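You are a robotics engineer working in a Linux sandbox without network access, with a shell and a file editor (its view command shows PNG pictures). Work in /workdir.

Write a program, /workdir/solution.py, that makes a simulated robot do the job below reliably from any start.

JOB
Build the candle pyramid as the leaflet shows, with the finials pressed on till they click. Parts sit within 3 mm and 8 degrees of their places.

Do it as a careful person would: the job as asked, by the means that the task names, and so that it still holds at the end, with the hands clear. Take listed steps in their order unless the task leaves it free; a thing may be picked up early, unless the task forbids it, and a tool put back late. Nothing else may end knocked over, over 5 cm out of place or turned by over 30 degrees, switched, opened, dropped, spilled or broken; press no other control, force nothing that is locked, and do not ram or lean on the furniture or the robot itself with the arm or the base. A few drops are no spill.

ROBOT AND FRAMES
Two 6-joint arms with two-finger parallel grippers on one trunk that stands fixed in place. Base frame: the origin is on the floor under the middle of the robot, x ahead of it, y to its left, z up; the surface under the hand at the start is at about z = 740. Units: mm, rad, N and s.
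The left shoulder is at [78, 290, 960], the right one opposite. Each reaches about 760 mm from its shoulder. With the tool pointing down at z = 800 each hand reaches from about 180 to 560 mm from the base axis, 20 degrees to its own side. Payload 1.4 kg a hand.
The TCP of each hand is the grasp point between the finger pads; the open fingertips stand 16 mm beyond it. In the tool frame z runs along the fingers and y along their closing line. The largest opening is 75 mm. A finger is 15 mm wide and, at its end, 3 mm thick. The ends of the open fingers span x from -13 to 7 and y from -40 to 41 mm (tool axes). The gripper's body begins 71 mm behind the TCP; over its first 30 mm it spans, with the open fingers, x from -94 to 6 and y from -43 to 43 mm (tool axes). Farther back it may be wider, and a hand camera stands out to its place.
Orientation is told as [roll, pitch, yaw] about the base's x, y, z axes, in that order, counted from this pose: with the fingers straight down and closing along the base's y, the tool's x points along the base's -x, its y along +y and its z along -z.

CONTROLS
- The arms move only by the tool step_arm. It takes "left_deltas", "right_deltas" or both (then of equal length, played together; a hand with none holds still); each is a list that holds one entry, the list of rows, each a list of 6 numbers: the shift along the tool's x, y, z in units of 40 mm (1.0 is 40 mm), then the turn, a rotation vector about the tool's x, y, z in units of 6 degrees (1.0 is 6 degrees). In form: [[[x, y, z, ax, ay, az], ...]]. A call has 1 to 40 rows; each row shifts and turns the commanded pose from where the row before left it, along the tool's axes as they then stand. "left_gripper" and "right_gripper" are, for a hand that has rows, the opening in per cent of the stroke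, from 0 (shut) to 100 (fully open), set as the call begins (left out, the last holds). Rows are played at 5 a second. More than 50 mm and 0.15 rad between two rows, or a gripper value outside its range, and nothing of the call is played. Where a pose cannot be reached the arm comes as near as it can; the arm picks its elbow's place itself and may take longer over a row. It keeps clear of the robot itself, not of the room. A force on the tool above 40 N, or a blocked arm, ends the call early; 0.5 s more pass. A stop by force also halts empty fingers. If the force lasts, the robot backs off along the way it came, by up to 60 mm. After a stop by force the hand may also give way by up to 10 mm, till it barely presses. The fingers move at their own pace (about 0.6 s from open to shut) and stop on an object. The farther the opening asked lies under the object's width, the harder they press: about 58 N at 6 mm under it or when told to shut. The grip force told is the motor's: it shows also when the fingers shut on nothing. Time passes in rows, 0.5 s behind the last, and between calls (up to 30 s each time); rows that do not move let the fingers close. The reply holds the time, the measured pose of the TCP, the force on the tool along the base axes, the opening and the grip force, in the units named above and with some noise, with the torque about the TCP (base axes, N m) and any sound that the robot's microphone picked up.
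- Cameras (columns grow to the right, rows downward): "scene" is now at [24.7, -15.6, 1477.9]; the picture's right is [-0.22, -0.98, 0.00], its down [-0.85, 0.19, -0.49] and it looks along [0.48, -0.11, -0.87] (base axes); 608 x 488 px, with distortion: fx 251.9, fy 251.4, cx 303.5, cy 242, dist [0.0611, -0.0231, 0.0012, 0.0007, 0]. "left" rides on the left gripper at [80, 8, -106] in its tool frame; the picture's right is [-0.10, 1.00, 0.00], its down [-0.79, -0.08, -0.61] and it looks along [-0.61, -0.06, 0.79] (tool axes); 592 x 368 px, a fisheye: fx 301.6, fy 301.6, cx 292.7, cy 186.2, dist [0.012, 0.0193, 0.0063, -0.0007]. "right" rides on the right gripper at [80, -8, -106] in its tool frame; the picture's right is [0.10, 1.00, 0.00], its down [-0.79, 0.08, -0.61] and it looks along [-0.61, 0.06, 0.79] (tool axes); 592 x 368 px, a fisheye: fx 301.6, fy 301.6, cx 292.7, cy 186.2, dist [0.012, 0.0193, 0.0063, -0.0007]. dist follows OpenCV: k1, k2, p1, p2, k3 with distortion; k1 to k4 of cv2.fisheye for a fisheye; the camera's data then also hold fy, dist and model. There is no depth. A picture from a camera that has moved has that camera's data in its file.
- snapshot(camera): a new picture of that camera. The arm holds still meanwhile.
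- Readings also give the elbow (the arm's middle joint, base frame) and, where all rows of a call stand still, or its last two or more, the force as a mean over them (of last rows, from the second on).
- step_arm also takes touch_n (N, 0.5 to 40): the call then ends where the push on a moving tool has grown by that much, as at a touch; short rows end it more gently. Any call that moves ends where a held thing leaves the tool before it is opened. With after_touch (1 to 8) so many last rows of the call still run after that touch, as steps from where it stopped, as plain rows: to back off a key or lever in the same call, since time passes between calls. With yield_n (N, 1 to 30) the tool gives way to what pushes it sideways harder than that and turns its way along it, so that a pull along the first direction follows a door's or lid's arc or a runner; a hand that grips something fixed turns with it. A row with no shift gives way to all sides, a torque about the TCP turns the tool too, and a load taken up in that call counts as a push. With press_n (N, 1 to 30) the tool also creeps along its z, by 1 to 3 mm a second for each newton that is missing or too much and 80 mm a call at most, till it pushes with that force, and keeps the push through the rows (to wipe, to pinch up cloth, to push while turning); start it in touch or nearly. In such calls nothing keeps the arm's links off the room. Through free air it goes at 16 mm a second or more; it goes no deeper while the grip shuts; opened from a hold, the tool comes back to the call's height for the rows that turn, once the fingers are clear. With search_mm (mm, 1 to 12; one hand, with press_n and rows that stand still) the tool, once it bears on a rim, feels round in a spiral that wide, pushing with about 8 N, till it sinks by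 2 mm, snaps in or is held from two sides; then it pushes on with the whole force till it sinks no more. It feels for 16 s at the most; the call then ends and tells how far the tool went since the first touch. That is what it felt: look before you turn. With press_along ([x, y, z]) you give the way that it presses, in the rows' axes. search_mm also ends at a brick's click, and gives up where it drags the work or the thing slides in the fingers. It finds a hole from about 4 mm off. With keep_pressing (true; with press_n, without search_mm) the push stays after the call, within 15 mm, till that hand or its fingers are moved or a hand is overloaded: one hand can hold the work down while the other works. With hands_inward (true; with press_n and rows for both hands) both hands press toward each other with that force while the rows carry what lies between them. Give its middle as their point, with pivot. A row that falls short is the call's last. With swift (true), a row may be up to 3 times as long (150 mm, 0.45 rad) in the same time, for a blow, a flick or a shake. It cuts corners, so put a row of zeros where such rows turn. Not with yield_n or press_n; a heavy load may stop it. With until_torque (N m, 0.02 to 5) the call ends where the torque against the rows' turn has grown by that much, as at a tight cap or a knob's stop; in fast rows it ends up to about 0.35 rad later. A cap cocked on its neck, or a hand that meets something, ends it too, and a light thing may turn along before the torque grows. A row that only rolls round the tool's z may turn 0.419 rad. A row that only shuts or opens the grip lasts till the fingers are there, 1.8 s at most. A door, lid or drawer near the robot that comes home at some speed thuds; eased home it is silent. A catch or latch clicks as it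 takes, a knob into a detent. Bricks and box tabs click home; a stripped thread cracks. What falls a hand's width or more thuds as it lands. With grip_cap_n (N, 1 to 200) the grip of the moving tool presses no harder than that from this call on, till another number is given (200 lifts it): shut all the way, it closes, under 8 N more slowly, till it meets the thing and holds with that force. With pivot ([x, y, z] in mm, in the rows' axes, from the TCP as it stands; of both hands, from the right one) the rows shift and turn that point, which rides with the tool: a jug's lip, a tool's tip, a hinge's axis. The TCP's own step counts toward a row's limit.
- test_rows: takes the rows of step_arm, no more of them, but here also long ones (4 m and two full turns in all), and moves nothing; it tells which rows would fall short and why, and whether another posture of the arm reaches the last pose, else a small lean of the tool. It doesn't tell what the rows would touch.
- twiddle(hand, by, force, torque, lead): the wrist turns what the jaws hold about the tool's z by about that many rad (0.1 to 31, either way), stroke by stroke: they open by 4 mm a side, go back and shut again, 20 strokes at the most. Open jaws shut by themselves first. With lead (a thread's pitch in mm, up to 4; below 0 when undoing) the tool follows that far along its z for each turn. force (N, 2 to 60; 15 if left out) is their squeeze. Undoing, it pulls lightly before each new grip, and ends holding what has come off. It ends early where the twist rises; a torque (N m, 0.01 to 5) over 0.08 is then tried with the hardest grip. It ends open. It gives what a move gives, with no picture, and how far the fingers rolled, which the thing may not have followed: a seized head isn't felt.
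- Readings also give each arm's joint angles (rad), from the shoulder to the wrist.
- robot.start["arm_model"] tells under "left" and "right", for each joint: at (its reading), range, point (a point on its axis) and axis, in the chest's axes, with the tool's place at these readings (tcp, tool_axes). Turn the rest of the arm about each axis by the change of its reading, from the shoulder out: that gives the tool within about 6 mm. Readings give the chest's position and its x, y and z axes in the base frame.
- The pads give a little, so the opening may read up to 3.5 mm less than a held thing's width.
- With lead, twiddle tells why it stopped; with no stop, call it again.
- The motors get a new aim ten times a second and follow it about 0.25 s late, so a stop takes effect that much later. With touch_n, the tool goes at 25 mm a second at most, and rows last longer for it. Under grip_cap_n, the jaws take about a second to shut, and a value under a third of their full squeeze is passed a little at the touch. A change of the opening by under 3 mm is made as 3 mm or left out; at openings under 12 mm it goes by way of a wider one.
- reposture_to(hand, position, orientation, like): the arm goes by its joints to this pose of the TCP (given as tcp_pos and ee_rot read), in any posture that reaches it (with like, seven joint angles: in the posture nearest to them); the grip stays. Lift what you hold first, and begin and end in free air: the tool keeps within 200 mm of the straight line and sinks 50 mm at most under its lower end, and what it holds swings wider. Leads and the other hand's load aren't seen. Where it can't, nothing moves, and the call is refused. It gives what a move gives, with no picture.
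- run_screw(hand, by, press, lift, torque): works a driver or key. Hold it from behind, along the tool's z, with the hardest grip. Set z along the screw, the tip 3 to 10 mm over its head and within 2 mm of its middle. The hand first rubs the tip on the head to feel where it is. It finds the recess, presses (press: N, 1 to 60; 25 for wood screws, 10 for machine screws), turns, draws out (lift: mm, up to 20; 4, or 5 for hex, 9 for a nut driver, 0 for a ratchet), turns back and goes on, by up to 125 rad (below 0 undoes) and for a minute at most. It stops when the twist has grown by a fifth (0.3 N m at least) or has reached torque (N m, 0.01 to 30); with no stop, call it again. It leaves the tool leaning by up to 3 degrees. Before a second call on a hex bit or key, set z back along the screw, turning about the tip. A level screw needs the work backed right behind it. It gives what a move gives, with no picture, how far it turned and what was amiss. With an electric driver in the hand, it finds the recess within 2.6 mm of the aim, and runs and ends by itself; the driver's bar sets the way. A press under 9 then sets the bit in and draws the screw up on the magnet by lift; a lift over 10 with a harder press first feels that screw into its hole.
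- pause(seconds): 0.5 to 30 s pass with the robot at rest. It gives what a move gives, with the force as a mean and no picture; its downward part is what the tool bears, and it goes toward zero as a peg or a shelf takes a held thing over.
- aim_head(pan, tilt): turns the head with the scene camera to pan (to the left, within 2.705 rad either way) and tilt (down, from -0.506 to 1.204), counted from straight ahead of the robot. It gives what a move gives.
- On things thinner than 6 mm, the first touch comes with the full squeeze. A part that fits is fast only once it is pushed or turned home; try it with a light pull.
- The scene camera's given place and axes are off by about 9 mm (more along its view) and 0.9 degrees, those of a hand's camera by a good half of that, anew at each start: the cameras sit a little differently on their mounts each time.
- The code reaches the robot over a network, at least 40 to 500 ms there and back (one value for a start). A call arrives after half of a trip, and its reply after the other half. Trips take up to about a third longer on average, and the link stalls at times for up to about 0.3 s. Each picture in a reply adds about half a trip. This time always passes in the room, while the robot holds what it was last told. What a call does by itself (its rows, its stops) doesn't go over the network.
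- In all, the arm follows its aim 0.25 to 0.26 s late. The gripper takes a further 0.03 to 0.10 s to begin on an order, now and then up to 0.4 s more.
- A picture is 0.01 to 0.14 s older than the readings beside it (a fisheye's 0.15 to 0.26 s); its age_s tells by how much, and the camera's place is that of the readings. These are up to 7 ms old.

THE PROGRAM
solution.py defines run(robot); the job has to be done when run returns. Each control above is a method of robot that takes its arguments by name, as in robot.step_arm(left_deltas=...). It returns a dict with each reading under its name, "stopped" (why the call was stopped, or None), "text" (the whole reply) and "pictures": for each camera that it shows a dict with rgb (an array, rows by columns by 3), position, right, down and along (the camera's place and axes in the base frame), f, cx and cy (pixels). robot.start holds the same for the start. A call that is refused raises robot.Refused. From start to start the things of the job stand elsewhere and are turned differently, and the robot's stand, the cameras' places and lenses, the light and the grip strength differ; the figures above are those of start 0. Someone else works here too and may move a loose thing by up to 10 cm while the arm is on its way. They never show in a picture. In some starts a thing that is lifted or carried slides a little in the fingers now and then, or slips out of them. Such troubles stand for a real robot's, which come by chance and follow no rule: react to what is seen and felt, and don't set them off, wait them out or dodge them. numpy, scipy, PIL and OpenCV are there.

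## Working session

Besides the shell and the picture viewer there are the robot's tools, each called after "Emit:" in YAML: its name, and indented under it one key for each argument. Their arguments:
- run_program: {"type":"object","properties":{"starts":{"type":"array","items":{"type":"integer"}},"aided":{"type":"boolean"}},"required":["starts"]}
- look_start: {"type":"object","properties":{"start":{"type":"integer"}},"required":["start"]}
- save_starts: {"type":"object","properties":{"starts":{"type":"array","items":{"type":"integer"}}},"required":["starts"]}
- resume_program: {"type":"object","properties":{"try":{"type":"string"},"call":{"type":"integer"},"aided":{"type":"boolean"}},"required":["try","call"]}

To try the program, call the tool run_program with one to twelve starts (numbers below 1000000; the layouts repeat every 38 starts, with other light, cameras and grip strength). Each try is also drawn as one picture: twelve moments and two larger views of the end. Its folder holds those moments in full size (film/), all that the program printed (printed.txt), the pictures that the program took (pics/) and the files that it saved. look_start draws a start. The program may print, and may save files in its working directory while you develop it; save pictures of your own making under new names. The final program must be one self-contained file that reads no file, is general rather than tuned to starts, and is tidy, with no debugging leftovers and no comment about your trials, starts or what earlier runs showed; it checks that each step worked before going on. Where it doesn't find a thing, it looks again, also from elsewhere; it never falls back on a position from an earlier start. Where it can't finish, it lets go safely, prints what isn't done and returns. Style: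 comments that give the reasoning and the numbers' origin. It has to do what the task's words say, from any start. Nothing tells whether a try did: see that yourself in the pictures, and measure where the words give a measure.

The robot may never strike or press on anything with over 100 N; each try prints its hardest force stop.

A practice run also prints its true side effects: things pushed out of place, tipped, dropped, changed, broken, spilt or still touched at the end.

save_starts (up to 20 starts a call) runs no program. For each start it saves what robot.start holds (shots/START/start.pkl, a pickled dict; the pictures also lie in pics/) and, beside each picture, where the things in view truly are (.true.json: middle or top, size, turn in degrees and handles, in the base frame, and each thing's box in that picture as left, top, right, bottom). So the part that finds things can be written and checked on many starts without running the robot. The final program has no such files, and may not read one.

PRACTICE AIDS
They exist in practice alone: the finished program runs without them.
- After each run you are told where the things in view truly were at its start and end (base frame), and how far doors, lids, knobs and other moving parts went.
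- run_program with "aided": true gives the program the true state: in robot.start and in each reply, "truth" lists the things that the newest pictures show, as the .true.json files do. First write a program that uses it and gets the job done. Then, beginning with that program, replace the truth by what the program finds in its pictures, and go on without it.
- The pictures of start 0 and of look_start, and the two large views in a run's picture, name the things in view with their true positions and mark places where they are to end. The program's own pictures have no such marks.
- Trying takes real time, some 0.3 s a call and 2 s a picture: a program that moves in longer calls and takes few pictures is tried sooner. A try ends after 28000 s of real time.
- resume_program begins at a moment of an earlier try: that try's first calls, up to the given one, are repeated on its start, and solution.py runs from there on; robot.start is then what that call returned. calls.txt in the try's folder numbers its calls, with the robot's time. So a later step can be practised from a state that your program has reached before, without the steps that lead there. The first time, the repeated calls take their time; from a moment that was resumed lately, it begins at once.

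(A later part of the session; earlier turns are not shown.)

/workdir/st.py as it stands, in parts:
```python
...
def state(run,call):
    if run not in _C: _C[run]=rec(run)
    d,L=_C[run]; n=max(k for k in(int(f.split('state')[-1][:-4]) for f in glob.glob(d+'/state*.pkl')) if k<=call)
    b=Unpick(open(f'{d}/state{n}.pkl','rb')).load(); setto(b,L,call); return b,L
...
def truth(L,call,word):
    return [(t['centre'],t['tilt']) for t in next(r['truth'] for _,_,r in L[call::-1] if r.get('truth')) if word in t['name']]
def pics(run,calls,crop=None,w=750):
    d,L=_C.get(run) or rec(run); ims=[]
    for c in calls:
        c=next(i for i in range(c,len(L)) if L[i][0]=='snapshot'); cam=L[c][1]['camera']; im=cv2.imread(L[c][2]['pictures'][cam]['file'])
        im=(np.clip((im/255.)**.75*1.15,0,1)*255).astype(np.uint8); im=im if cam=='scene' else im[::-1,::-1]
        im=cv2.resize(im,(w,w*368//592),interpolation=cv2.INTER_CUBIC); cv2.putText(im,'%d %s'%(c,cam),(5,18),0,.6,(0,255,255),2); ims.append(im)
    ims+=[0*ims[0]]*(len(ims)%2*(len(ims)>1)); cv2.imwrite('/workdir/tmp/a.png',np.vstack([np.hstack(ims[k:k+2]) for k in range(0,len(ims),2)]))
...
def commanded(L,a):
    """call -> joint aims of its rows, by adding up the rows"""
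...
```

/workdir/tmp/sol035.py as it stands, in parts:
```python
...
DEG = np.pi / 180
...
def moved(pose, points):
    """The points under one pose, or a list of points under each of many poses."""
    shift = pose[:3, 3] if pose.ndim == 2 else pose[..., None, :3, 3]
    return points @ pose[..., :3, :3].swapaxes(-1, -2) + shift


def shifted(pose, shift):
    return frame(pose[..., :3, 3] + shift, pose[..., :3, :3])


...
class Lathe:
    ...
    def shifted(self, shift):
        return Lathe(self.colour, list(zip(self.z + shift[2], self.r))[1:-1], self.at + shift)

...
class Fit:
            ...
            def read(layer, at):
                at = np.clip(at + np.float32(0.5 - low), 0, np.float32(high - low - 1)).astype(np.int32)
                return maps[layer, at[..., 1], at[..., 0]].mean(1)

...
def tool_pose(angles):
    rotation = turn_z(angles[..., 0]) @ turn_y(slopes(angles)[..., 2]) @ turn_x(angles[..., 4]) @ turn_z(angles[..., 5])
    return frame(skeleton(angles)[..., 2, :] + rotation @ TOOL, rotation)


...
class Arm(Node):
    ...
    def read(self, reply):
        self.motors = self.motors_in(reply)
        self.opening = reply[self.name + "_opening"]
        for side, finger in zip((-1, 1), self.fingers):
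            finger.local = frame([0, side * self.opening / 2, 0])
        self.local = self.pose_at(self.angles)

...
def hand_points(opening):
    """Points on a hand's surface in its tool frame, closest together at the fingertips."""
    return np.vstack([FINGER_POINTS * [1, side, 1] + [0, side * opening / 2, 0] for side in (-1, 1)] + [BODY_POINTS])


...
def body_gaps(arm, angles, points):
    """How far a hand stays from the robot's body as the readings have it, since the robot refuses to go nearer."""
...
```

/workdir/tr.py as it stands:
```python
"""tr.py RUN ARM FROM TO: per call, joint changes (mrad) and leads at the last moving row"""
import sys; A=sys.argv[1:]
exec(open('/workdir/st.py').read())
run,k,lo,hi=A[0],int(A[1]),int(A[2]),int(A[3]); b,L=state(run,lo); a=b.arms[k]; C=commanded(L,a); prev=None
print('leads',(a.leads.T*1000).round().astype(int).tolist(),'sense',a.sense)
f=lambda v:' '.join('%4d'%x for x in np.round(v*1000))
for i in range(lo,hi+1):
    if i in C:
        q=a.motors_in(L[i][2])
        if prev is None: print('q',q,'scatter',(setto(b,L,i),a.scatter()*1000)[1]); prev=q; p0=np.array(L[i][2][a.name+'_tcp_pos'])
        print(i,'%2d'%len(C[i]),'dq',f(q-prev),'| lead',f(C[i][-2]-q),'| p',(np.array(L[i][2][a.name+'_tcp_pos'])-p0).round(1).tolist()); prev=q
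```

```bash
cd /workdir && cat src/p3*.py; cat ed.py lg.sh
```

```text
# ---------------------------------------------------------------- pictures

def sample(image, pixels):
    """The image between its pixels, at an array of (column, row) pairs with three axes."""
    return cv2.remap(image, pixels.astype(np.float32), None, cv2.INTER_CUBIC, borderMode=cv2.BORDER_REPLICATE)


class View(Node):
    """One picture, as a node at its camera. Its screens are the hands, as they stood at the time."""

    def __init__(self, picture, local, slack, parent=None):
        super().__init__(local, slack, parent)
        self.rgb = np.asarray(picture["rgb"], np.uint8)
        self.size = np.array(self.rgb.shape[1::-1])
        self.focal = np.array([picture["f"], picture.get("fy", picture["f"])])
        self.centre = np.array([picture["cx"], picture["cy"]])
        self.lens, self.fisheye = picture["dist"], picture["model"] == "fisheye"
        self.bench, self.shade, self.screens = np.array([-0.14, -0.17, 4.35]), np.zeros((1, 1), np.float32), []
        self.balance()

    def screen_with(self, things):
        self.screens = [Thing(thing.shape, inverse(self.pose) @ thing.pose, FIXED, self) for thing in things]

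    def clear_of(self, things):
        """A mask of the pixels that none of the things covers."""
        mask = np.ones(self.rgb.shape[:2], np.uint8)
        for thing in things:
            pose = inverse(self.pose) @ thing.pose
            for points in thing.shape.skins:
                points = moved(pose, points)
                if (points[:, 2] > 0).sum() > 2:
                    cv2.fillConvexPoly(mask, cv2.convexHull(np.int32(self.pixels(points[points[:, 2] > 0]) + 0.5)), 0)
        return cv2.erode(mask, np.ones((5, 5)), borderValue=0)

    def pixels(self, points):
        """Where points, given in the camera's frame, are in the picture."""
        k = self.lens
        if self.fisheye:
            off_axis = np.hypot(points[..., 0], points[..., 1]) + 1e-9
            angle = np.arctan2(off_axis, points[..., 2]).clip(None, 1.6)
            u = angle ** 2
            flat = points[..., :2] * (angle * np.polyval([*k[::-1], 1], u) / off_axis)[..., None]
        else:
            x, y = np.moveaxis(points[..., :2] / points[..., 2:].clip(1), -1, 0)
            u = (x * x + y * y).clip(None, 3.5)
            gain = np.polyval([k[4], k[1], k[0], 1], u)
            flat = np.stack([x * gain + 2 * k[2] * x * y + k[3] * (u + 2 * x * x),
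                             y * gain + 2 * k[3] * x * y + k[2] * (u + 2 * y * y)], -1)
        return flat * self.focal + self.centre

    def project(self, points):
        return self.pixels(moved(inverse(self.pose), points))

    def shows(self, pixels, border=3):
        return ((pixels > border) & (pixels < self.size - 1 - border)).all(-1)

    def tints(self):
        """For each pixel the three numbers of its colour, and how much shade lies on the bench near it."""
        red, green, blue = cv2.split(cv2.GaussianBlur(self.rgb.astype(np.float32), (0, 0), 0.8) + 3)
        return cv2.merge([np.log(red / green), np.log(blue / green), np.log((red + green + blue) / 3),
                          cv2.resize(self.shade, red.shape[::-1])])

    def balance(self):
        """Finds the bench's tint in this picture, starting from the usual one, and the shade on it."""
        tints = self.tints()[2::4, 2::4]
        for width in (0.10, 0.06, 0.04):
            near = np.linalg.norm(tints[..., :2] - self.bench[:2], axis=2) < width
            if near.mean() > 0.02:
                self.bench = np.r_[np.median(tints[near, :2], 0), np.percentile(tints[near, 2], 70)]
        near = np.linalg.norm(tints[..., :2] - self.bench[:2], axis=2) < 0.12
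        total, weight = (cv2.GaussianBlur(near * value, (0, 0), 2.5) for value in (self.bench[2] - tints[..., 2], 1.0))
        self.shade = np.float32(total / (weight + 0.05)).clip(0)

    def likeness(self, colour, tints=None):
        """How well each pixel goes with the colour, lit or shaded, from 0 to 1."""
        model, tints = np.float32(COLOURS[colour]), self.tints() if tints is None else tints
        off = tints[..., :3] - np.float32(self.bench) - model[:3]
        off[..., 2] += np.clip(-off[..., 2], 0, tints[..., 3])
        return 1 / (1 + (((off / model[3:]) ** 2).sum(-1) / 6) ** 3)

    def contrast(self):
        """Brightness and two colour differences, since shading changes the latter less."""
        mix = np.float32([[1 / 3, 1 / 3, 1 / 3], [1, -1, 0], [0.35, 0.35, -0.7]])
        return cv2.GaussianBlur(cv2.transform(self.rgb.astype(np.float32), mix), (0, 0), 0.6)


class Fit:
    """Lays a shape's outline over the edges in a picture.

    It leaves the pose in the camera's frame, the information matrix of that pose, and the
    quality: about the share of the outline that has an edge with the right colour inside.
    """
    EDGE_NOISE = 0.7    # px; well over one edge's scatter, as neighbouring points err alike
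    SHADED = 165.0      # so near the camera a thing is in the hand's shade
    FEWEST = 12

    def __init__(self, view, shape, guess, covariance, screens):
        self.view, self.shape, self.guess, self.pose, self.screens = view, shape, guess, guess, screens
        self.contrast, self.tints = view.contrast(), view.tints()
        self.covariance = covariance + 1e-10 * np.eye(6)
        self.information, self.pull = np.zeros((6, 6)), np.zeros(6)
        self.quality = 0.0
        if self.draw() and self.search(1.0) > 6 and self.draw():
            self.search(0.25)
        for reach in (3.0, 2.0, 1.5):
            if self.draw():
                self.refine(reach)
        self.contrast = self.tints = None

    def draw(self):
        """Works out the visible outline in pixels and how a twist of the shape moves it."""
        view, pose = self.view, self.pose
        spacing = 2.5 * np.linalg.norm(moved(pose, self.shape.middle)) / view.focal[0]
        rows = self.shape.outline(inverse(pose)[:3, 3], spacing)
        whole = max(len(rows), 1)
        rows = rows[view.shows(view.pixels(moved(pose, rows[:, :3])))]
        for shape, into in self.screens:
            rows = rows[~shape.hides(moved(into @ pose, rows[:, :3]), into[:3, 3], 1.0)]
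        self.count, self.share = len(rows), len(rows) / whole
        points = rows[:, :3]
        self.pixels = view.pixels(moved(pose, points))
        by_shift = (view.pixels(moved(pose, points[:, None] + 0.01 * np.eye(3))) - self.pixels[:, None]) / 0.01
        by_shift = by_shift.transpose(0, 2, 1)
        self.flow = np.concatenate([by_shift, np.cross(points[:, None], by_shift)], -1)
        along, out = (np.einsum("nij,nj->ni", by_shift, rows[:, k:k + 3]) for k in (3, 6))
        across = unit(along[:, ::-1] * [1, -1])
        self.normals = across * np.sign((across * out).sum(1, keepdims=True))
        # Spinning a turned part about its own axis leaves its outline where it is.
        self.flow[np.abs(np.cross(points, rows[:, 6:9])[:, 2]) < 1e-6, :, 5] = 0
        self.colours, self.worth = rows[:, 9].astype(int), np.ones(self.count)
        if self.shape.is_small:
            # Where a part stands out only against itself, as a tree's tiers do, no clear edge can be expected.
            eye, beside = inverse(pose)[:3, 3], points + unit(rows[:, 6:9])
            self.worth -= 0.8 * self.shape.hides(2 * beside - eye, eye, 0)
        return self.count >= self.FEWEST

    def search(self, scale):
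        """Tries many poses, ever closer around the best ones; returns how far in px it looked."""
        pick = slice(None, None, self.count // 160 + 1)
        pixels, normals, colours = self.pixels[pick], self.normals[pick], self.colours[pick]
        root = np.linalg.cholesky(self.covariance) * scale
        flow = self.flow[pick] @ root
        spread, axes = np.linalg.eigh(np.einsum("nij,nik->jk", flow, flow) / len(flow))
        spread, flow = np.sqrt(spread.clip(1e-9)), np.float32(flow @ axes)
        if spread.max() < 0.6:
            return 0
        low = np.maximum(pixels.min(0) - 4 * spread.max() - 8, 0).astype(int)
        high = np.minimum(pixels.max(0) + 4 * spread.max() + 8, self.view.size).astype(int)
        window = np.s_[low[1]:high[1], low[0]:high[0]]
        contrast = self.contrast[window]
        dx, dy = (cv2.Sobel(contrast, -1, *order, scale=1 / 8) for order in ((1, 0), (0, 1)))
        edges = [self.strength(np.linalg.norm(dx * np.float32(x) + dy * np.float32(y), axis=2), contrast[..., 0])
                 for x, y, _ in level(np.arange(8) * np.pi / 8)]
        edges = [np.maximum(edge - 0.6 * edges[k - 4], 0) for k, edge in enumerate(edges)]
        kinds, kind = np.unique(colours, return_inverse=True)
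        fills = [self.view.likeness(COLOUR_NAMES[k], self.tints[window]) for k in kinds]
        slant = np.round(bearing(normals) * 8 / np.pi).astype(int) % 8
        random = np.random.default_rng(0)
        best, blur, width = np.zeros((1, 6)), np.clip(spread.max() / 3, 1, 8), np.full(6, 1.4)
        while blur > 0.6:
            size = np.ones((int(blur) // 2 * 2 + 1,) * 2)
            maps = np.stack([cv2.GaussianBlur(cv2.dilate(edge, size), (0, 0), 0.7 * blur) for edge in edges]
                            + [cv2.GaussianBlur(fill, (0, 0), 0.7 * blur) for fill in fills])

            def read(layer, at):
                at = np.clip(at + np.float32(0.5 - low), 0, np.float32(high - low - 1)).astype(np.int32)
                return maps[layer, at[..., 1], at[..., 0]].mean(1)

            for _ in range(2):
                tries = np.r_[best, best[random.integers(len(best), size=600)] + random.normal(size=(600, 6)) * width]
                at = np.float32(pixels) + (flow @ np.float32(tries.T)).transpose(2, 0, 1)
                step = np.float32(normals * (1 + 0.6 * blur))
                score = read(slant, at) + 0.8 * read(8 + kind, at - step) - 0.5 * read(8 + kind, at + step)
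                best = tries[np.argsort(0.004 * (tries ** 2).sum(1) - score)[:8]]
                width = np.minimum(0.7 * blur / spread, 0.5)
            blur /= 1.8
        self.pose = self.pose @ twist(root @ axes @ (best[0] * (spread > 0.3)))
        return spread.max()

    @staticmethod
    def strength(slope, brightness):
        """From 0 to 1; half at a step per px of about three times the grain."""
        ratio = (slope / (1.5 + 0.03 * brightness)) ** 2
        return ratio / (1 + ratio)

    def refine(self, reach):
        """One robust least-squares step toward the nearest clear edges within the reach (px)."""
        offsets = np.arange(-4.5, 4.6, 0.5)
        spots = self.pixels[:, None] + offsets[:, None] * self.normals[:, None]
        sideways = (self.normals[:, ::-1] * [1, -1])[:, None]
        strips = np.mean([sample(self.contrast, spots + sideways * s) for s in (-0.9, 0, 0.9)], 0)
        slope = np.linalg.norm(strips[:, 2:] - strips[:, :-2], axis=2)
        before, here, after, offsets = slope[:, :-2], slope[:, 1:-1], slope[:, 2:], offsets[2:-2]
        merit = here * ((here >= before) & (here > after)) * np.exp(-(offsets / reach) ** 2 / 2)
        peak = np.arange(self.count), merit.argmax(1)
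        bend = np.minimum(before + after - 2 * here, -1e-6)
        self.gaps = offsets[peak[1]] + ((before - after) / bend)[peak].clip(-1, 1) / 4
        inside = sample(self.tints, (self.pixels + (self.gaps[:, None].clip(-1, 1) - 1.8) * self.normals)[:, None])[:, 0]
        fill = np.zeros(self.count)
        for k in np.unique(self.colours):
            fill[self.colours == k] = self.view.likeness(COLOUR_NAMES[k], inside[self.colours == k])
        under_hand = np.linalg.norm(moved(self.pose, self.shape.middle)) < self.SHADED
        fill += (1 - fill) * (inside[:, 3] - 0.2 + under_hand).clip(0, 0.6)    # deep shade shows little of a colour
        clear = self.strength(here[peak], strips[:, 9, 0]) * (merit[peak] > 0)
        # A seventh unknown lets the whole outline swell, as blur and gloss make it do.
        rates = np.c_[np.einsum("ni,nij->nj", self.normals, self.flow), np.ones(self.count)]
        prior = np.zeros((7, 7))
        prior[:6, :6], prior[6, 6] = np.linalg.inv(self.covariance), 1 / 0.3 ** 2
        drift, step = np.r_[twist_of(inverse(self.guess) @ self.pose), 0], np.zeros(7)
        for _ in range(4):
            self.weights = clear * (0.3 + 0.7 * fill) / (1 + ((self.gaps - rates @ step) / (0.4 * reach)) ** 4)
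            weighted = rates.T * self.weights / self.EDGE_NOISE ** 2
            step = np.linalg.solve(weighted @ rates + prior, weighted @ self.gaps - prior @ drift)
        normal, pull = weighted @ rates, weighted @ (self.gaps - rates[:, :6] @ step[:6])
        swell = normal[:6, 6] / (normal[6, 6] + prior[6, 6])
        self.information, self.pull = normal[:6, :6] - np.outer(swell, normal[6, :6]), pull[:6] - swell * pull[6]
        self.pose = self.pose @ twist(step[:6])
        close = clear / (1 + (self.gaps - rates @ step) ** 4)
        self.quality = np.average(close * (0.25 + 0.75 * fill), weights=self.worth)


def screens_of(view, thing, others):
    """What may hide some of the thing, each shape with the camera's pose in its frame."""
    eye, sight = view.place, thing.middle - view.place
    screens = []
    for other in others + view.screens:
        middle = other.middle - eye
        share = np.clip(middle @ sight / (sight @ sight), 0, 1)
        near = np.linalg.norm(middle - share * sight) < other.shape.reach + share * thing.shape.reach
        if near and other not in (thing, *thing.members):
            screens.append((other.shape, inverse(other.pose) @ view.pose))
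    return screens


def unhidden(points, eye, others):
    """The share of the points that can be seen from the eye."""
    seen, sight = np.ones(len(points), bool), points.mean(0) - eye
    for other in others:
        if np.linalg.norm(np.cross(other.middle - eye, unit(sight))) < other.shape.reach + np.ptp(points, axis=0).max():
            into = inverse(other.pose)
            seen &= ~other.shape.hides(moved(into, points), moved(into, eye), 0.5)
    return seen.mean()


def visible(view, thing, others):
    """The share of the thing that the view should show."""
    points = thing.shape.skin[::len(thing.shape.skin) // 30 + 1]
    points = moved(inverse(view.pose) @ thing.pose, points)
    seen = view.shows(view.pixels(points), 6)
    for shape, into in screens_of(view, thing, others) if seen.any() else ():
        seen &= ~shape.hides(moved(into, points), into[:3, 3], -0.5)
    return seen.mean()


GOOD = 0.42


def measure(pairs, others):
    """Fits each (view, thing) pair in turn and lets all nodes that they hang on take up the misfit.

    This is a Kalman filter over the nodes' slack. It returns the fits; poor ones change nothing.
    """
    nodes = list(dict.fromkeys(node for view, thing in pairs for node in view.chain() + thing.chain()))
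    covariance = np.diag(np.ravel([node.slack for node in nodes]) ** 2)
    fits = []
    for view, thing in pairs:
        into = inverse(thing.pose)
        rates = np.hstack([adjoint(into @ node.slack_frame()) * ((node in thing.chain()) - (node in view.chain()))
                           for node in nodes])
        spread = rates @ covariance @ rates.T
        fit = Fit(view, thing.shape, inverse(into @ view.pose), spread, screens_of(view, thing, others))
        fits.append(fit)
        if fit.quality > GOOD:
            gain = covariance @ rates.T @ np.linalg.inv(np.eye(6) + fit.information @ spread)
            steps = gain @ (fit.information @ twist_of(inverse(fit.guess) @ fit.pose) + fit.pull)
            covariance = covariance - gain @ fit.information @ rates @ covariance
            covariance = (covariance + covariance.T) / 2
            for node, step in zip(nodes, steps.reshape(-1, 6)):
                node.adjust(step)
    return fits


GRID_STEP = 4.0
GRID = np.stack(np.meshgrid(np.arange(120, 900, GRID_STEP), np.arange(-520, 580, GRID_STEP), TABLE, indexing="ij"), -1)[:, :, 0]


def probes(shape, pose):
    """Points in a posed shape and points beside it, as rows of (point, number of its colour, weight)."""
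    random, count = np.random.default_rng(0), max(40, int(shape.reach))
    points = random.uniform(shape.skin.min(0), shape.skin.max(0), (40 * count, 3))
    depths = np.array([solid.distance(points) for solid in shape.solids])
    within = np.flatnonzero(depths.min(0) < 0)[:count]
    colours = np.array([COLOUR_NAMES.index(solid.colour) for solid in shape.solids])[depths.argmin(0)[within]]
    inside, skin = moved(pose, points[within]), moved(pose, shape.skin)
    around = random.uniform(skin.min(0) - 16, skin.max(0) + 16, (15 * count, 3))[:, :2]
    around = around[np.abs(cKDTree(skin[:, :2]).query(around)[0] - 13) < 3][:count]
    nearest = cKDTree(inside[:, :2]).query(around, 8)[1][np.arange(len(around)), np.arange(len(around)) % 8]
    return np.r_[np.c_[inside, colours, np.full(len(inside), 1 / len(inside))],
                 np.c_[around, inside[nearest, 2], colours[nearest], np.full(len(around), -1 / len(around))]]


class Evidence:
    """How well several pictures agree on a colour in the space over the bench, known things left out."""

    def __init__(self, views, known):
        self.views, self.layers, self.likenesses = views, {}, {}
        self.masks = [np.float32(view.clear_of(view.screens + known)) for view in views]

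    def slices(self, colour, height):
        """For each picture, over the grid at that height: the likeness where it is seen, and whether it is."""
        if colour not in self.likenesses:
            self.likenesses[colour] = [cv2.merge([view.likeness(colour) * mask, mask])
                                       for view, mask in zip(self.views, self.masks)]
        return np.array([cv2.remap(image, np.float32(view.project(GRID + UP * height)), None, cv2.INTER_LINEAR)
                         for view, image in zip(self.views, self.likenesses[colour])])

    def layer(self, colour, height):
        if (colour, height) not in self.layers:
            total = self.slices(colour, height).sum(0)
            self.layers[colour, height] = total[..., 0] / (total[..., 1] + 0.1 * len(self.views))
        return self.layers[colour, height]

    def likely_poses(self, shape, rests):
        """The places where the colours go best with the shape in one of its resting poses, best first."""
        poses, scores = [], []
        for rest in rests:
            period = 360 if tilt_of(rest) > 0.1 else 360 // shape.repeats if shape.repeats == 2 else 1
            rows = probes(shape, rest)
            for rotation in turn_z(np.arange(0, period, 30 if shape.reach < 45 else 10) * DEG):
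                cells = np.round(rows[:, :3] @ rotation.T / GRID_STEP).astype(int)[:, :2]
                poses.append(frame(rotation=rotation) @ rest)
                scores.append(sum(np.float32(weight) * np.roll(self.layer(COLOUR_NAMES[int(colour)], 10 * max(round(z / 10), 1) - 1),
                                                   -cell, (0, 1)) for cell, (z, colour, weight) in zip(cells, rows[:, 2:])))
        best, which = np.max(scores, 0), np.argmax(scores, 0)
        peaks = np.argwhere((best == ndimage.maximum_filter(best, 7)) & (best > max(0.1, 0.3 * best.max())))
        return [(best[i, j], shifted(poses[which[i, j]], GRID[i, j])) for i, j in sorted(peaks, key=lambda at: -best[tuple(at)])]


def sub(p,*pairs):
    p='/workdir/src/'+[f for f in __import__('os').listdir('/workdir/src') if f.startswith(p)][0] if '/' not in p else p
    s=open(p).read()
    for a,b in pairs:
        assert a in s,a
        s=s.replace(a,b)
    open(p,'w').write(s)
def swap(p,start,end,new):
    p='/workdir/src/'+[f for f in __import__('os').listdir('/workdir/src') if f.startswith(p)][0]
    s=open(p).read(); a=s.index(start); b=s.index(end,a) if end else len(s)
    open(p,'w').write(s[:a]+new+s[b:])
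# lg.sh RUN [level] [from] [to]
f=$(ls -d /workdir/runs/$1 )/log.txt; L=${2:-1}
awk -v lo=${3:-0} -v hi=${4:-99999} -v L=$L '/^ *[0-9]+ /{n=$1; s=substr($0,6); match(s,/^ */); if(n>=lo&&n<=hi&&(RLENGTH<L|| (L>=2&&RLENGTH<=L))&&!(L<4&&$2=="settle")&&!(L<3&&$2=="look")) {gsub(/  +/," "); print substr($0,1,150)}; next} /^[A-Za-z<]/&&!/^Traceback/{print substr($0,1,150)}' $f
```

```bash
cd /workdir && bash lg.sh 035_start41 2 | tail -50; for d in runs/035_*; do grep -A40 "FETCH wheel\|FETCH vane" $d/log.txt 2>/dev/null | grep RESULT | head -2; done
```

```text
 902 deliver SEAT [430.03 -47.87 882.91] 1.97 [-0.14 0.41 -0.9 ]
 929 RESULT [ 0.16 0.12 -1.59] 1.09
 930 CHECKPOINT crown t=1907 cpu=192 mem=306
 930 FETCH finial for [472.85 -11.84 879.12] cost 4.58
 930 pick [ 424. -240. 748.43] tilt 95 right 2.45 [-0.35 0.35 -0.87]
 943 deliver SEAT [471.1 -11.91 894.38] 1.81 [ 0.85 -0.35 -0.4 ]
 966 HEARD snap None
 972 RESULT [-0.25 -0.1 0.47] 1.27
 973 CHECKPOINT finial t=2003 cpu=199 mem=306
 973 FETCH finial for [468.06 -94.06 878.73] cost 7.69
 973 pick [ 323.82 -185.38 748.47] tilt 95 right 5.63 [-0.49 0.12 -0.87]
1002 deliver SEAT [466.31 -94.55 894.2 ] 6.01 [ 0.91 0. -0.41]
1024 HEARD snap None
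1030 RESULT [ 0.39 -0.1 0.39] 1.86
1031 CHECKPOINT finial t=2128 cpu=206 mem=306
1031 FETCH finial for [387.54 -8.77 880.18] cost 19.32
1031 pick [561.01 9.91 748.32] tilt 95 left 5.63 [ 0.07 -0.64 -0.77]
1050 deliver station [312. 44. 748.43] 8.70 [-0.5 -0.47 -0.73]
1065 FETCH finial for [387.34 -11.37 880.4 ] cost 4.91
1065 pick [312. 44. 748.43] tilt 95 left 2.29 [ 0.12 0.12 -0.98]
1069 TROUBLE the finial lies otherwise than it seemed
1071 FETCH finial for [387.46 -8.13 879.98] cost 7.44
1071 pick [304.56 37.44 748.42] tilt 95 right 2.72 [ 0.45 0.46 -0.76]
1084 deliver SEAT [386.24 -8.47 895.14] 2.17 [ 0.67 -0.46 -0.58]
1104 HEARD snap None
1110 RESULT [ 2.02 -1.31 -3.47] 12.01
1111 FETCH finial for [386.57 -7.16 880.46] cost inf
1111 TROUBLE no part for this step can be got at
1113 FETCH finial for [386.57 -7.16 880.46] cost inf
1113 TROUBLE no part for this step can be got at
1148 pick [388.08 -8.1 894.38] tilt 5 right 4.57 [ 0.38 0.18 -0.91]
1165 RESULT [-0.04 0.01 0.04] 0.25
1165 CHECKPOINT finial t=2452 cpu=236 mem=307
1165 FETCH finial for [382.69 -90.81 880.34] cost 21.11
1165 pick [ 189.66 -111.99 748.51] tilt 95 right 8.86 [-0.17 0.01 -0.98]
1169 HEARD None None row 10: the arm would meet the robot's body; short by 7.0 mm and 0.0 rad)
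1169 TROUBLE the right arm stopped: a row fell short
1171 FETCH finial for [382.69 -90.81 880.34] cost 25.10
1171 pick [ 189.66 -111.99 748.51] tilt 95 right 8.86 [-0.17 0.01 -0.98]
1174 HEARD None None row 13: the arm would meet the robot's body; short by 3.0 mm and 0.0 rad)
1174 TROUBLE the right arm stopped: a row fell short
1176 FETCH finial for [382.69 -90.81 880.34] cost 29.10
1176 pick [ 189.66 -111.99 748.51] tilt 95 right 8.86 [-0.17 0.01 -0.98]
1179 HEARD None None row 14: the arm would meet the robot's body; short by 10.0 mm and 0.0 rad)
1179 TROUBLE the right arm stopped: a row fell short
1218 FETCH finial for [383.68 -90.35 880.42] cost 31.66
1218 pick [ 189.98 -112.12 748.53] tilt 95 right 10.47 [-0.16 0.06 -0.98]
1228 TROUBLE the finial is not where it was expected
<run_path>.Trouble: the finial is not where it was expected
RuntimeError: stop
1025 RESULT [-0.39 -0.62 -2.18] 0.91
1320 RESULT [-1.14 -0.17 -2.23] 0.64
1357 RESULT [-0.47 -0.52 -2.26] 0.47
1209 RESULT [ 0.14 -1.03 -1.9 ] 0.97
1164 RESULT [-0.84  0.14 -2.24] 0.77
1143 RESULT [-0.96 -1.   -2.27] 0.28
1204 RESULT [-0.78  0.43 -2.44] 0.26
1127 RESULT [ 0.47  1.27 -2.84] 0.30
1177 RESULT [ 0.49  0.16 -2.58] 0.29
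1326 RESULT [-0.27 -0.34 -2.15] 0.25
```

```bash
cd /workdir && sed -n '95,282p' src/p2*.py
```

```text
    def __init__(self, colour, corners, seams=()):
        self.colour, self.corners = colour, np.array(corners, float)
        hull = ConvexHull(self.corners)
        self.normals, self.offsets, self.faces = hull.equations[:, :3], hull.equations[:, 3], hull.simplices
        edges = [(f, g, *np.delete(self.faces[f], k)) for (f, k), g in np.ndenumerate(hull.neighbors) if f < g]
        self.edges = np.array([edge for edge in edges if not any(set(edge[2:]) <= set(seam) for seam in seams)])

    def outline(self, eye, spacing):
        facing = self.normals @ eye + self.offsets > 0
        for f, g, a, b in self.edges[facing[self.edges[:, 0]] != facing[self.edges[:, 1]]]:
            along = self.corners[b] - self.corners[a]
            count = round(np.linalg.norm(along) / spacing / 2)
            share = (np.arange(count)[:, None] + 0.5) / max(count, 1)
            yield self.corners[a] + share * along, along, self.normals[f] + self.normals[g]

    def hides(self, points, eye, margin):
        height = points @ self.normals.T + self.offsets - margin
        rate = (eye - points) @ self.normals.T + 1e-12
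        first = np.where(rate < 0, -height / rate, 0).max(1).clip(0)
        return first < np.where(rate > 0, -height / rate, 1).min(1).clip(None, 1)

    def distance(self, points):
        return (points @ self.normals.T + self.offsets).max(1)

    def skin(self, spacing):
        points = []
        for a, b, c in self.corners[self.faces]:
            n = int(2 * max(np.linalg.norm([b - a, c - a], axis=1)) / spacing) + 1
            points += [a + (b - a) * i / n + (c - a) * j / n for i in range(n + 1) for j in range(n + 1 - i)]
        points = np.array(points)
        return np.r_[self.corners, points[np.unique(points // spacing, axis=0, return_index=True)[1]]]


def box(colour, xs, ys, zs):
    return Block(colour, list(itertools.product(xs, ys, zs)))


class Hole:
    """The mouth of a hole in a level face of the given colour."""

    def __init__(self, colour, centre, radius):
        self.colour, self.centre, self.radius = colour, np.array(centre, float), radius

    def outline(self, eye, spacing):
        if unit(eye - self.centre)[2] > 0.25:
            out = ring_directions(self.radius, spacing)
            yield self.centre + out * self.radius, np.cross(UP, out), -out


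class Shape:
    """Solids and holes in a part's own frame: the origin under its foot, z along its axis.

    It looks the same so many times (repeats) in a turn about z, or at any angle if that is 0.
    If it can lie on its side, lying is how many degrees its axis then is from upright.
    """

    def __init__(self, name, solids, holes=(), repeats=0, lying=0):
        self.name, self.solids, self.holes, self.repeats, self.lying = name, solids, list(holes), repeats, lying * DEG
        self.skins = [solid.skin(np.clip(np.ptp(solid.skin(30.0), axis=0).max() / 20, 2.5, 9)) for solid in solids]
        self.skin = np.vstack(self.skins)
        self.height = self.skin[:, 2].max()
        self.radius = np.hypot(*self.skin[:, :2].T).max()
        self.middle = (self.skin.min(0) + self.skin.max(0)) / 2
        self.reach = np.linalg.norm(self.skin - self.middle, axis=1).max()
        self.is_small = self.reach < 35

    def outline(self, eye, spacing):
        """Rows of point, tangent, outward direction and the number of the colour inside."""
        rows = [np.zeros((0, 10))]
        for piece in self.solids + self.holes:
            for vectors in piece.outline(eye, spacing):
                colour = np.full((len(vectors[0]), 1), COLOUR_NAMES.index(piece.colour))
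                rows.append(np.hstack([*np.broadcast_arrays(*vectors), colour]))
        rows = np.vstack(rows)
        return rows[~self.hides(rows[:, :3], eye, -0.3)]

    def hides(self, points, eye, margin):
        return np.any([solid.hides(points, eye, margin) for solid in self.solids], axis=0)

    def distance(self, points):
        return np.min([solid.distance(points) for solid in self.solids], axis=0)

    def resting(self, tilt=0.0, height=0.0):
        """Its pose at that tilt on a level face, with its middle over the origin."""
        rotation = turn_y(tilt)
        return frame([-(rotation @ self.middle)[0], 0, height - (self.skin @ rotation[2]).min()], rotation)

    def rests(self, height=0.0):
        return [self.resting(0, height)] + [self.resting(self.lying, height)] * (self.lying > 0)


def four(radius, degrees, height=0.0):
    return level((degrees + 90 * np.arange(4)) * DEG) * radius + UP * height


def vane(angle):
    outline = [(17, 5.3), (71.4, 17.2), (84.8, 10.1)]
    corners = np.array([(x, side * y, z) for x, y in outline for side in (-1, 1) for z in (-1, 1)])
    return Block("maple", moved(frame(UP * 14.2, turn_z(angle) @ turn_x(30 * DEG)), corners))


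# The parts were measured by fitting these outlines to many close pictures, and with the gripper.
PILLAR_HOLES, CUPS, TREE_HOLES = four(58, 45, 20), four(80, 0, 20), four(30, 0, 8)
BASE = Shape("base", [Lathe("walnut", [(0, 92.5), (1.5, 95), (5.2, 95), (10.3, 91.7), (12.7, 93.7), (19.2, 93.7), (20, 92)]),
                      Lathe("brass", [(20, 15.9), (23.2, 15.9), (23.2, 2.8), (30, 2.8), (31, 2)])]
             + [Lathe("brass", [(20, 10.25), (30.5, 10.25)], cup) for cup in CUPS],
             [Hole("walnut", hole, 5.2) for hole in PILLAR_HOLES], repeats=4)
TURNTABLE = Shape("turntable", [Lathe("maple", [(0, 42.6), (1, 42.9), (7.8, 42.9), (7.8, 8.9), (25.8, 8.9), (26.8, 8.3)])],
                  [Hole("maple", hole, 3.2) for hole in [*TREE_HOLES, UP * 26.8]], repeats=4)
CROWN = Shape("crown", [Lathe("cherry", [(0, 65.1), (6.2, 70.1), (7, 70.1), (9, 68.6), (9, 15.8), (25, 15.8)])],
              [Hole("cherry", hole, 4.2) for hole in four(58, 45, 9)] + [Hole("cherry", UP * 25, 3.5)], repeats=4)
WHEEL = Shape("vane wheel", [Lathe("cherry", [(0, 16.8), (22.8, 16.8), (26.8, 8.9), (42, 8.9), (46, 6.6)])]
              + [vane(45 * DEG * k) for k in range(8)], repeats=8)
PILLAR = Shape("pillar", [Lathe("maple", [
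    (0, 4), (1, 5), (12, 5), (12, 9), (23.1, 9), (27.2, 6.6), (30.1, 8.1), (34.8, 6.4), (46, 8.7), (55.6, 9), (79, 7.2),
    (98.2, 5.9), (102.8, 8), (106.5, 5.8), (110.8, 9), (122, 9), (122, 4), (138, 4), (139, 3)])], lying=90)
CANDLE = Shape("candle", [Lathe("red", [(0, 6.3), (1, 6.95), (57.8, 6.95), (62.2, 4.7), (65.7, 1.1)])], lying=90)
TREE = Shape("tree", [Lathe("maple", [(0, 2.4), (0.7, 3), (7.2, 3)]), Lathe("fir", [
    (7.2, 5.5), (12.4, 10.4), (21.3, 10.4), (28.6, 6.7), (29.5, 9), (40, 4.3), (40.4, 6.4), (54.3, 0.8)])], lying=101)
FINIAL = Shape("finial", [Lathe("walnut", [
    (0, 8.8), (10.6, 8.8), (13.5, 5.5), (17.4, 7.7), (21.8, 7.9), (26.7, 5.1), (30.8, 1.2)])], lying=95)
SHAFT = Shape("fan shaft", [Lathe("steel", [(0, 2.3), (0.8, 2.95), (128.4, 2.95)]),
                            Lathe("walnut", [(128.4, 5.7), (130.4, 7.9), (147.2, 7.9), (148.6, 6.9)]),
                            Lathe("steel", [(148.6, 2.95), (161.2, 2.95), (162, 2.3)])], lying=88)
WIDE_RACK = Shape("wide rack", [box("beech", (-50.5, 50.5), (-95.7, 95.7), (0, 25))], repeats=2)
LONG_RACK = Shape("long rack", [box("beech", (-22.6, 22.6), (-118.5, 118.5), (0, 25))], repeats=2)
LEAFLET = Shape("leaflet", [Block("paper", [(x + back, y, z) for x, z in ((0, 0), (111, 275)) for y in (-210, 210)
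                                            for back in (0, 3)])], repeats=1)
CUP = Shape("cup", [Lathe("brass", [(0, 10.25), (10.5, 10.25)])])
BAR = Shape("bar", [box("beech", (-15, 15), (-22.6, 22.6), (0, 25))], repeats=2)
SLEEVE = Shape("sleeve", [Lathe("brass", [(25, 5), (51, 5)])])


def finger(side):
    """A finger with its pad at y = 0: cross-sections from its tip on, and the web behind them."""
    cuts = np.array([[(6.8, 0, 16), (6.8, 2.6, 16), (-4.2, 0, 16), (-4.2, 2.6, 16)],
                     [(6.7, 0.8, -10.6), (6.7, 7.5, -10.6), (-17.5, 0, 1.6), (-17.5, 7, 1.6)],
                     [(7, 1, -52.4), (7, 22.5, -47.1), (-48.5, 2.2, -32.7), (-48.5, 15, -32.7)],
                     [(7, 1, -70), (8.3, 25, -70), (-48, 1, -70), (-48, 25, -70)]]) * [1, side, 1]
    web = np.array([(-93, 3, -49), (-93, 14, -49), (-94, 3, -70), (-94, 25, -70)]) * [1, side, 1]
    return ([Block("hand", np.r_[cuts[k], cuts[k + 1]], [range(4 * (k > 0)), range(4, 8)]) for k in range(3)]
            + [Block("hand", np.r_[cuts[2, 2:], cuts[3, 2:], web], [range(4)])])


FINGERS = [Shape("finger", finger(side)) for side in (-1, 1)]
PALM = Shape("palm", [box("hand", (-97, 9), (-48, 48), (-90, -61))])
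# What a hand's own camera does not see: the gripper's end block and motor, the camera and its stalk.
WRIST = Shape("wrist", [box("hand", (-97, -72), (-30, 30), (-110, -90)), Lathe("hand", [(-200, 31), (-90, 31)], (-44, 0)),
                        box("hand", (74, 100), (-21, 21), (-131, -105)), box("hand", (-15, 74), (-16, 16), (-131, -115))])
# The robot's own plate, and the pedestal on it that an arm stands on.
PLATE_FRONT, PLATE_TOP = 151, 850
PEDESTAL = Shape("pedestal", [Lathe("hand", [(0, 62), (245, 62)])])


class Thing(Node):
    members = ()    # the things that it stands for, if it is an assembly
    foot = None     # where it sits on its parent, once it is part of the pyramid
    clicked = False

    def __init__(self, shape, local, slack, parent=None):
        super().__init__(local, slack, parent)
        self.shape = shape

    def reseat(self):
        """Takes back what looks have shifted a seated part by, since its fit does not let it wander."""
        if self.foot is not None:
            self.local = frame(self.foot, turn_z(bearing(self.local[:3, 0]) * (self.shape in (TURNTABLE, WHEEL))))

    @property
    def middle(self):
        return moved(self.pose, self.shape.middle)

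    @property
    def top(self):
        return moved(self.pose, self.shape.skin)[:, 2].max()


@functools.lru_cache(8)
def joined(carrier, parts):
    """One thing for a carrier and the turned parts that stand in it, so that all their edges count together."""
    own, into = carrier.shape, inverse(carrier.pose)
    solids = [solid.shifted(moved(into, part.place)) for part in parts for solid in part.shape.solids]
    whole = Thing(Shape(own.name, own.solids + solids, own.holes), np.eye(4), FIXED, carrier)
    whole.members = carrier, *parts
    return whole
```

```bash
cd /workdir && bash lg.sh 035_start41 4 1100 1112; bash lg.sh 035_start41 4 1165 1230 | grep -v find; python tr.py 035_start41 right 1166 1170; cat st.py
```

```text
1101 look 164 lo88 va93 ba60 cr75 pi58 fi57 | lo79 ba42 cr44 pi28 fi44 arm [ 0.1 -0.3 -0.4]
1101 seen [-0.22 -0.74 -2.89]
1102 push 4 [-1.49 -0.41 0.67]
1103 push 8 [-1.61 -0.84 -1.84]
1104 HEARD snap None
1104 push 12 [-1.13 -0.67 -4.06]
1110 look 165 lo89 va91 ba64 cr75 pi69 fi68 | lo80 ba45 cr45 pi35 fi33 arm [-0.5 -0.1 -0.7]
1110 RESULT [ 2.02 -1.31 -3.47] 12.01
1111 FETCH finial for [386.57 -7.16 880.46] cost inf
1111 TROUBLE no part for this step can be got at
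<run_path>.Trouble: the finial is not where it was expected
RuntimeError: stop
1165 look 168 va90 wi97 ba68 cr73 pi87 fi81 arm [-0.1 0.1 -0.1]
1165 RESULT [-0.04 0.01 0.04] 0.25
1165 CHECKPOINT finial t=2452 cpu=236 mem=307
1165 FETCH finial for [382.69 -90.81 880.34] cost 21.11
1165 pick [ 189.66 -111.99 748.51] tilt 95 right 8.86 [-0.17 0.01 -0.98]
1168 settle 1 [-0.02 0.77 -1.95] [ 0.38 -0.04 -0.51]
1169 HEARD None None row 10: the arm would meet the robot's body; short by 7.0 mm and 0.0 rad)
1169 TROUBLE the right arm stopped: a row fell short
1171 FETCH finial for [382.69 -90.81 880.34] cost 25.10
1171 pick [ 189.66 -111.99 748.51] tilt 95 right 8.86 [-0.17 0.01 -0.98]
1173 settle 1 [-0.71 0.04 -0.85] [ 0.29 0.71 -0.58]
1174 HEARD None None row 13: the arm would meet the robot's body; short by 3.0 mm and 0.0 rad)
1174 TROUBLE the right arm stopped: a row fell short
1176 FETCH finial for [382.69 -90.81 880.34] cost 29.10
1176 pick [ 189.66 -111.99 748.51] tilt 95 right 8.86 [-0.17 0.01 -0.98]
1178 settle 1 [-0.86 0.78 -0.39] [-0.2 0.44 -0.53]
1179 HEARD None None row 14: the arm would meet the robot's body; short by 10.0 mm and 0.0 rad)
1179 TROUBLE the right arm stopped: a row fell short
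1218 FETCH finial for [383.68 -90.35 880.42] cost 31.66
1218 pick [ 189.98 -112.12 748.53] tilt 95 right 10.47 [-0.16 0.06 -0.98]
1220 settle 1 [-0.49 -0.17 -0.52] [0.6 0.01 0.32]
1222 look 169 lo91 fi50 arm [-0.4 0.9 1.2]
1226 settle 4 [1.11 1.64 0.39] [-0.09 0.02 0.28]
1228 look 170 lo89 fi38 arm [ 0.4 -0.5 0.4]
1228 TROUBLE the finial is not where it was expected
<run_path>.Trouble: the finial is not where it was expected
RuntimeError: stop
"""state(run, call): the last checkpoint before that call, with arms set to the readings at that call."""
import os; os.environ['OMP_NUM_THREADS']='1'; os.environ['OPENBLAS_NUM_THREADS']='1'
import sys,pickle,glob,json
os.makedirs('/workdir/tmp/w',exist_ok=True); os.chdir('/workdir/tmp/w')
exec(compile(open('/workdir/solution.py').read(),'/workdir/solution.py','exec'))
src=open('/workdir/d2.py').read(); exec(src[src.index('def rec('):src.index('class Replay')]); exec(src[src.index('def overlay('):src.index('KIND=')])
_C={}
def state(run,call):
    if run not in _C: _C[run]=rec(run)
    d,L=_C[run]; n=max(k for k in(int(f.split('state')[-1][:-4]) for f in glob.glob(d+'/state*.pkl')) if k<=call)
    b=Unpick(open(f'{d}/state{n}.pkl','rb')).load(); setto(b,L,call); return b,L
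def setto(b,L,call):
    for a in b.arms: a.trim=np.eye(4); a.read(next(r for _,_,r in L[call::-1] if a.name+'_joint angles' in r))
def truth(L,call,word):
    return [(t['centre'],t['tilt']) for t in next(r['truth'] for _,_,r in L[call::-1] if r.get('truth')) if word in t['name']]
def pics(run,calls,crop=None,w=750):
    d,L=_C.get(run) or rec(run); ims=[]
    for c in calls:
        c=next(i for i in range(c,len(L)) if L[i][0]=='snapshot'); cam=L[c][1]['camera']; im=cv2.imread(L[c][2]['pictures'][cam]['file'])
        im=(np.clip((im/255.)**.75*1.15,0,1)*255).astype(np.uint8); im=im if cam=='scene' else im[::-1,::-1]
        im=cv2.resize(im,(w,w*368//592),interpolation=cv2.INTER_CUBIC); cv2.putText(im,'%d %s'%(c,cam),(5,18),0,.6,(0,255,255),2); ims.append(im)
    ims+=[0*ims[0]]*(len(ims)%2*(len(ims)>1)); cv2.imwrite('/workdir/tmp/a.png',np.vstack([np.hstack(ims[k:k+2]) for k in range(0,len(ims),2)]))
import re
def commanded(L,a):
    """call -> joint aims of its rows, by adding up the rows"""
    P=tool_pose(a.motors_in(L[0][2])); out={}
    for i,(n,k,r) in enumerate(L):
        if a.name+'_deltas' not in k: continue
        m=re.search(r'row (\d+):[^)]*short by ([\d.]+) mm and ([\d.]+) rad',r['text']); out[i]=[]
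        for j,row in enumerate(k[a.name+'_deltas'][0]):
            row=np.array(row)*np.repeat([40,6*DEG],3)
            if m and j+1==int(m[1]): P=P@twist(row*(1-float(m[2])/np.linalg.norm(row[:3]))); out[i]+=[tool_angles(P)]*2; break
            P=P@twist(row); out[i].append(tool_angles(P))
        if r['stopped']: P=tool_pose(a.motors_in(r))
    return outTraceback (most recent call last):
  File "/workdir/tr.py", line 4, in <module>
    run,k,lo,hi=A[0],int(A[1]),int(A[2]),int(A[3]); b,L=state(run,lo); a=b.arms[k]; C=commanded(L,a); prev=None
                     ~~~^^^^^^
ValueError: invalid literal for int() with base 10: 'right'
```

```bash
cd /workdir && cat > tmp/q1.py <<'E'
exec(open('/workdir/st.py').read())
run='035_start41'
b,L=state(run,1166); a=b.arms[1]; C=commanded(L,a)
print('zeros',a.calibration.zeros/DEG,a.calibration.root)
for c in (1169,1174,1179,1221,1226):
    if c in C:
        q=C[c][-1]; P=shifted(tool_pose(q),[60,-300,960]); pts=moved(P,hand_points(29))
        low=pts[pts[:,2]<865]
        print(c,len(C[c]),'aim tcp',P[:3,3],'z',P[:3,2],'x',P[:3,0],'gap',body_gaps(a,q,hand_points(29)),'minx',low[low[:,0].argmin()],'read',L[c][2]['right_tcp_pos'],q)
print(truth(L,1222,'finial'))
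for t in next(r['truth'] for _,_,r in L[1218::-1] if r.get('truth')): print(t['name'],t['centre'])
pics(run,[1222,1228,1109,1110])
E
python tmp/q1.py; grep -h "short by" runs/03[45]_*/log.txt | cut -c1-120
```

```text
zeros [ 0.14 -0.11  0.64  0.49  0.07  0.7 ] [  56.91 -304.98  962.63]
1169 11 aim tcp [ 194.36 -109.12  802.96] z [-0.15  0.02 -0.99] x [-0.02 -1.   -0.01] gap 5.40280520582246 minx [ 164.75 -116.14  855.03] read [195.1, -107.2, 815.6] [ 0.97  0.31  2.24  0.67 -0.13 -0.59]
1174 14 aim tcp [ 191.16 -107.48  810.77] z [-0.17  0.02 -0.99] x [-0.05 -1.   -0.01] gap 11.213185768977297 minx [ 162.21 -113.57  863.32] read [191.8, -105.9, 823.5] [ 0.97  0.3   2.22  0.71 -0.15 -0.56]
1179 15 aim tcp [ 190.97 -106.96  807.49] z [-0.17  0.02 -0.99] x [-0.04 -1.   -0.01] gap 10.097232099250846 minx [ 162.21 -113.42  860.1 ] read [194.4, -105.8, 821.3] [ 0.97  0.31  2.22  0.69 -0.15 -0.57]
1221 18 aim tcp [ 189.75 -109.2   792.69] z [-0.17  0.08 -0.98] x [-0.32 -0.95 -0.02] gap 1.414979170297272 minx [ 152.41 -107.2   861.31] read [191.6, -110.7, 800.9] [ 0.91  0.33  2.27  0.59 -0.18 -0.34]
1226 6 aim tcp [ 196.67 -102.91  792.84] z [-0.15  0.09 -0.98] x [-0.31 -0.95 -0.04] gap 7.072150031823185 minx [ 158.07 -102.78  860.79] read [198.0, -107.0, 797.8] [ 0.91  0.33  2.26  0.57 -0.18 -0.36]
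[]
pyramid base [434.0, -47.0, 755.0]
maple turntable [434.0, -47.0, 776.0]
cherry crown [435.0, -47.0, 882.0]
fan shaft [258.0, -184.0, 825.0]
vane wheel [502.0, 185.0, 763.0]
maple pillar [391.0, -86.0, 818.0]
turned tree [435.0, -17.0, 791.0]
red candle [355.0, -43.0, 796.0]
maple pillar [396.0, -4.0, 818.0]
turned tree [433.0, -77.0, 791.0]
red candle [431.0, -126.0, 796.0]
maple pillar [473.0, -90.0, 818.0]
turned tree [404.0, -46.0, 791.0]
red candle [439.0, 33.0, 796.0]
maple pillar [478.0, -8.0, 818.0]
turned tree [464.0, -48.0, 791.0]
1169  HEARD None None row 10: the arm would meet the robot's body; short by 7.0 mm and 0.0 rad)
1174  HEARD None None row 13: the arm would meet the robot's body; short by 3.0 mm and 0.0 rad)
1179  HEARD None None row 14: the arm would meet the robot's body; short by 10.0 mm and 0.0 rad)
 174  HEARD None None row 2: the arm would meet the robot's body; short by 4.0 mm and 0.017 rad)
 653  HEARD None None row 8: the arm would meet the robot's body; short by 4.0 mm and 0.017 rad)
```

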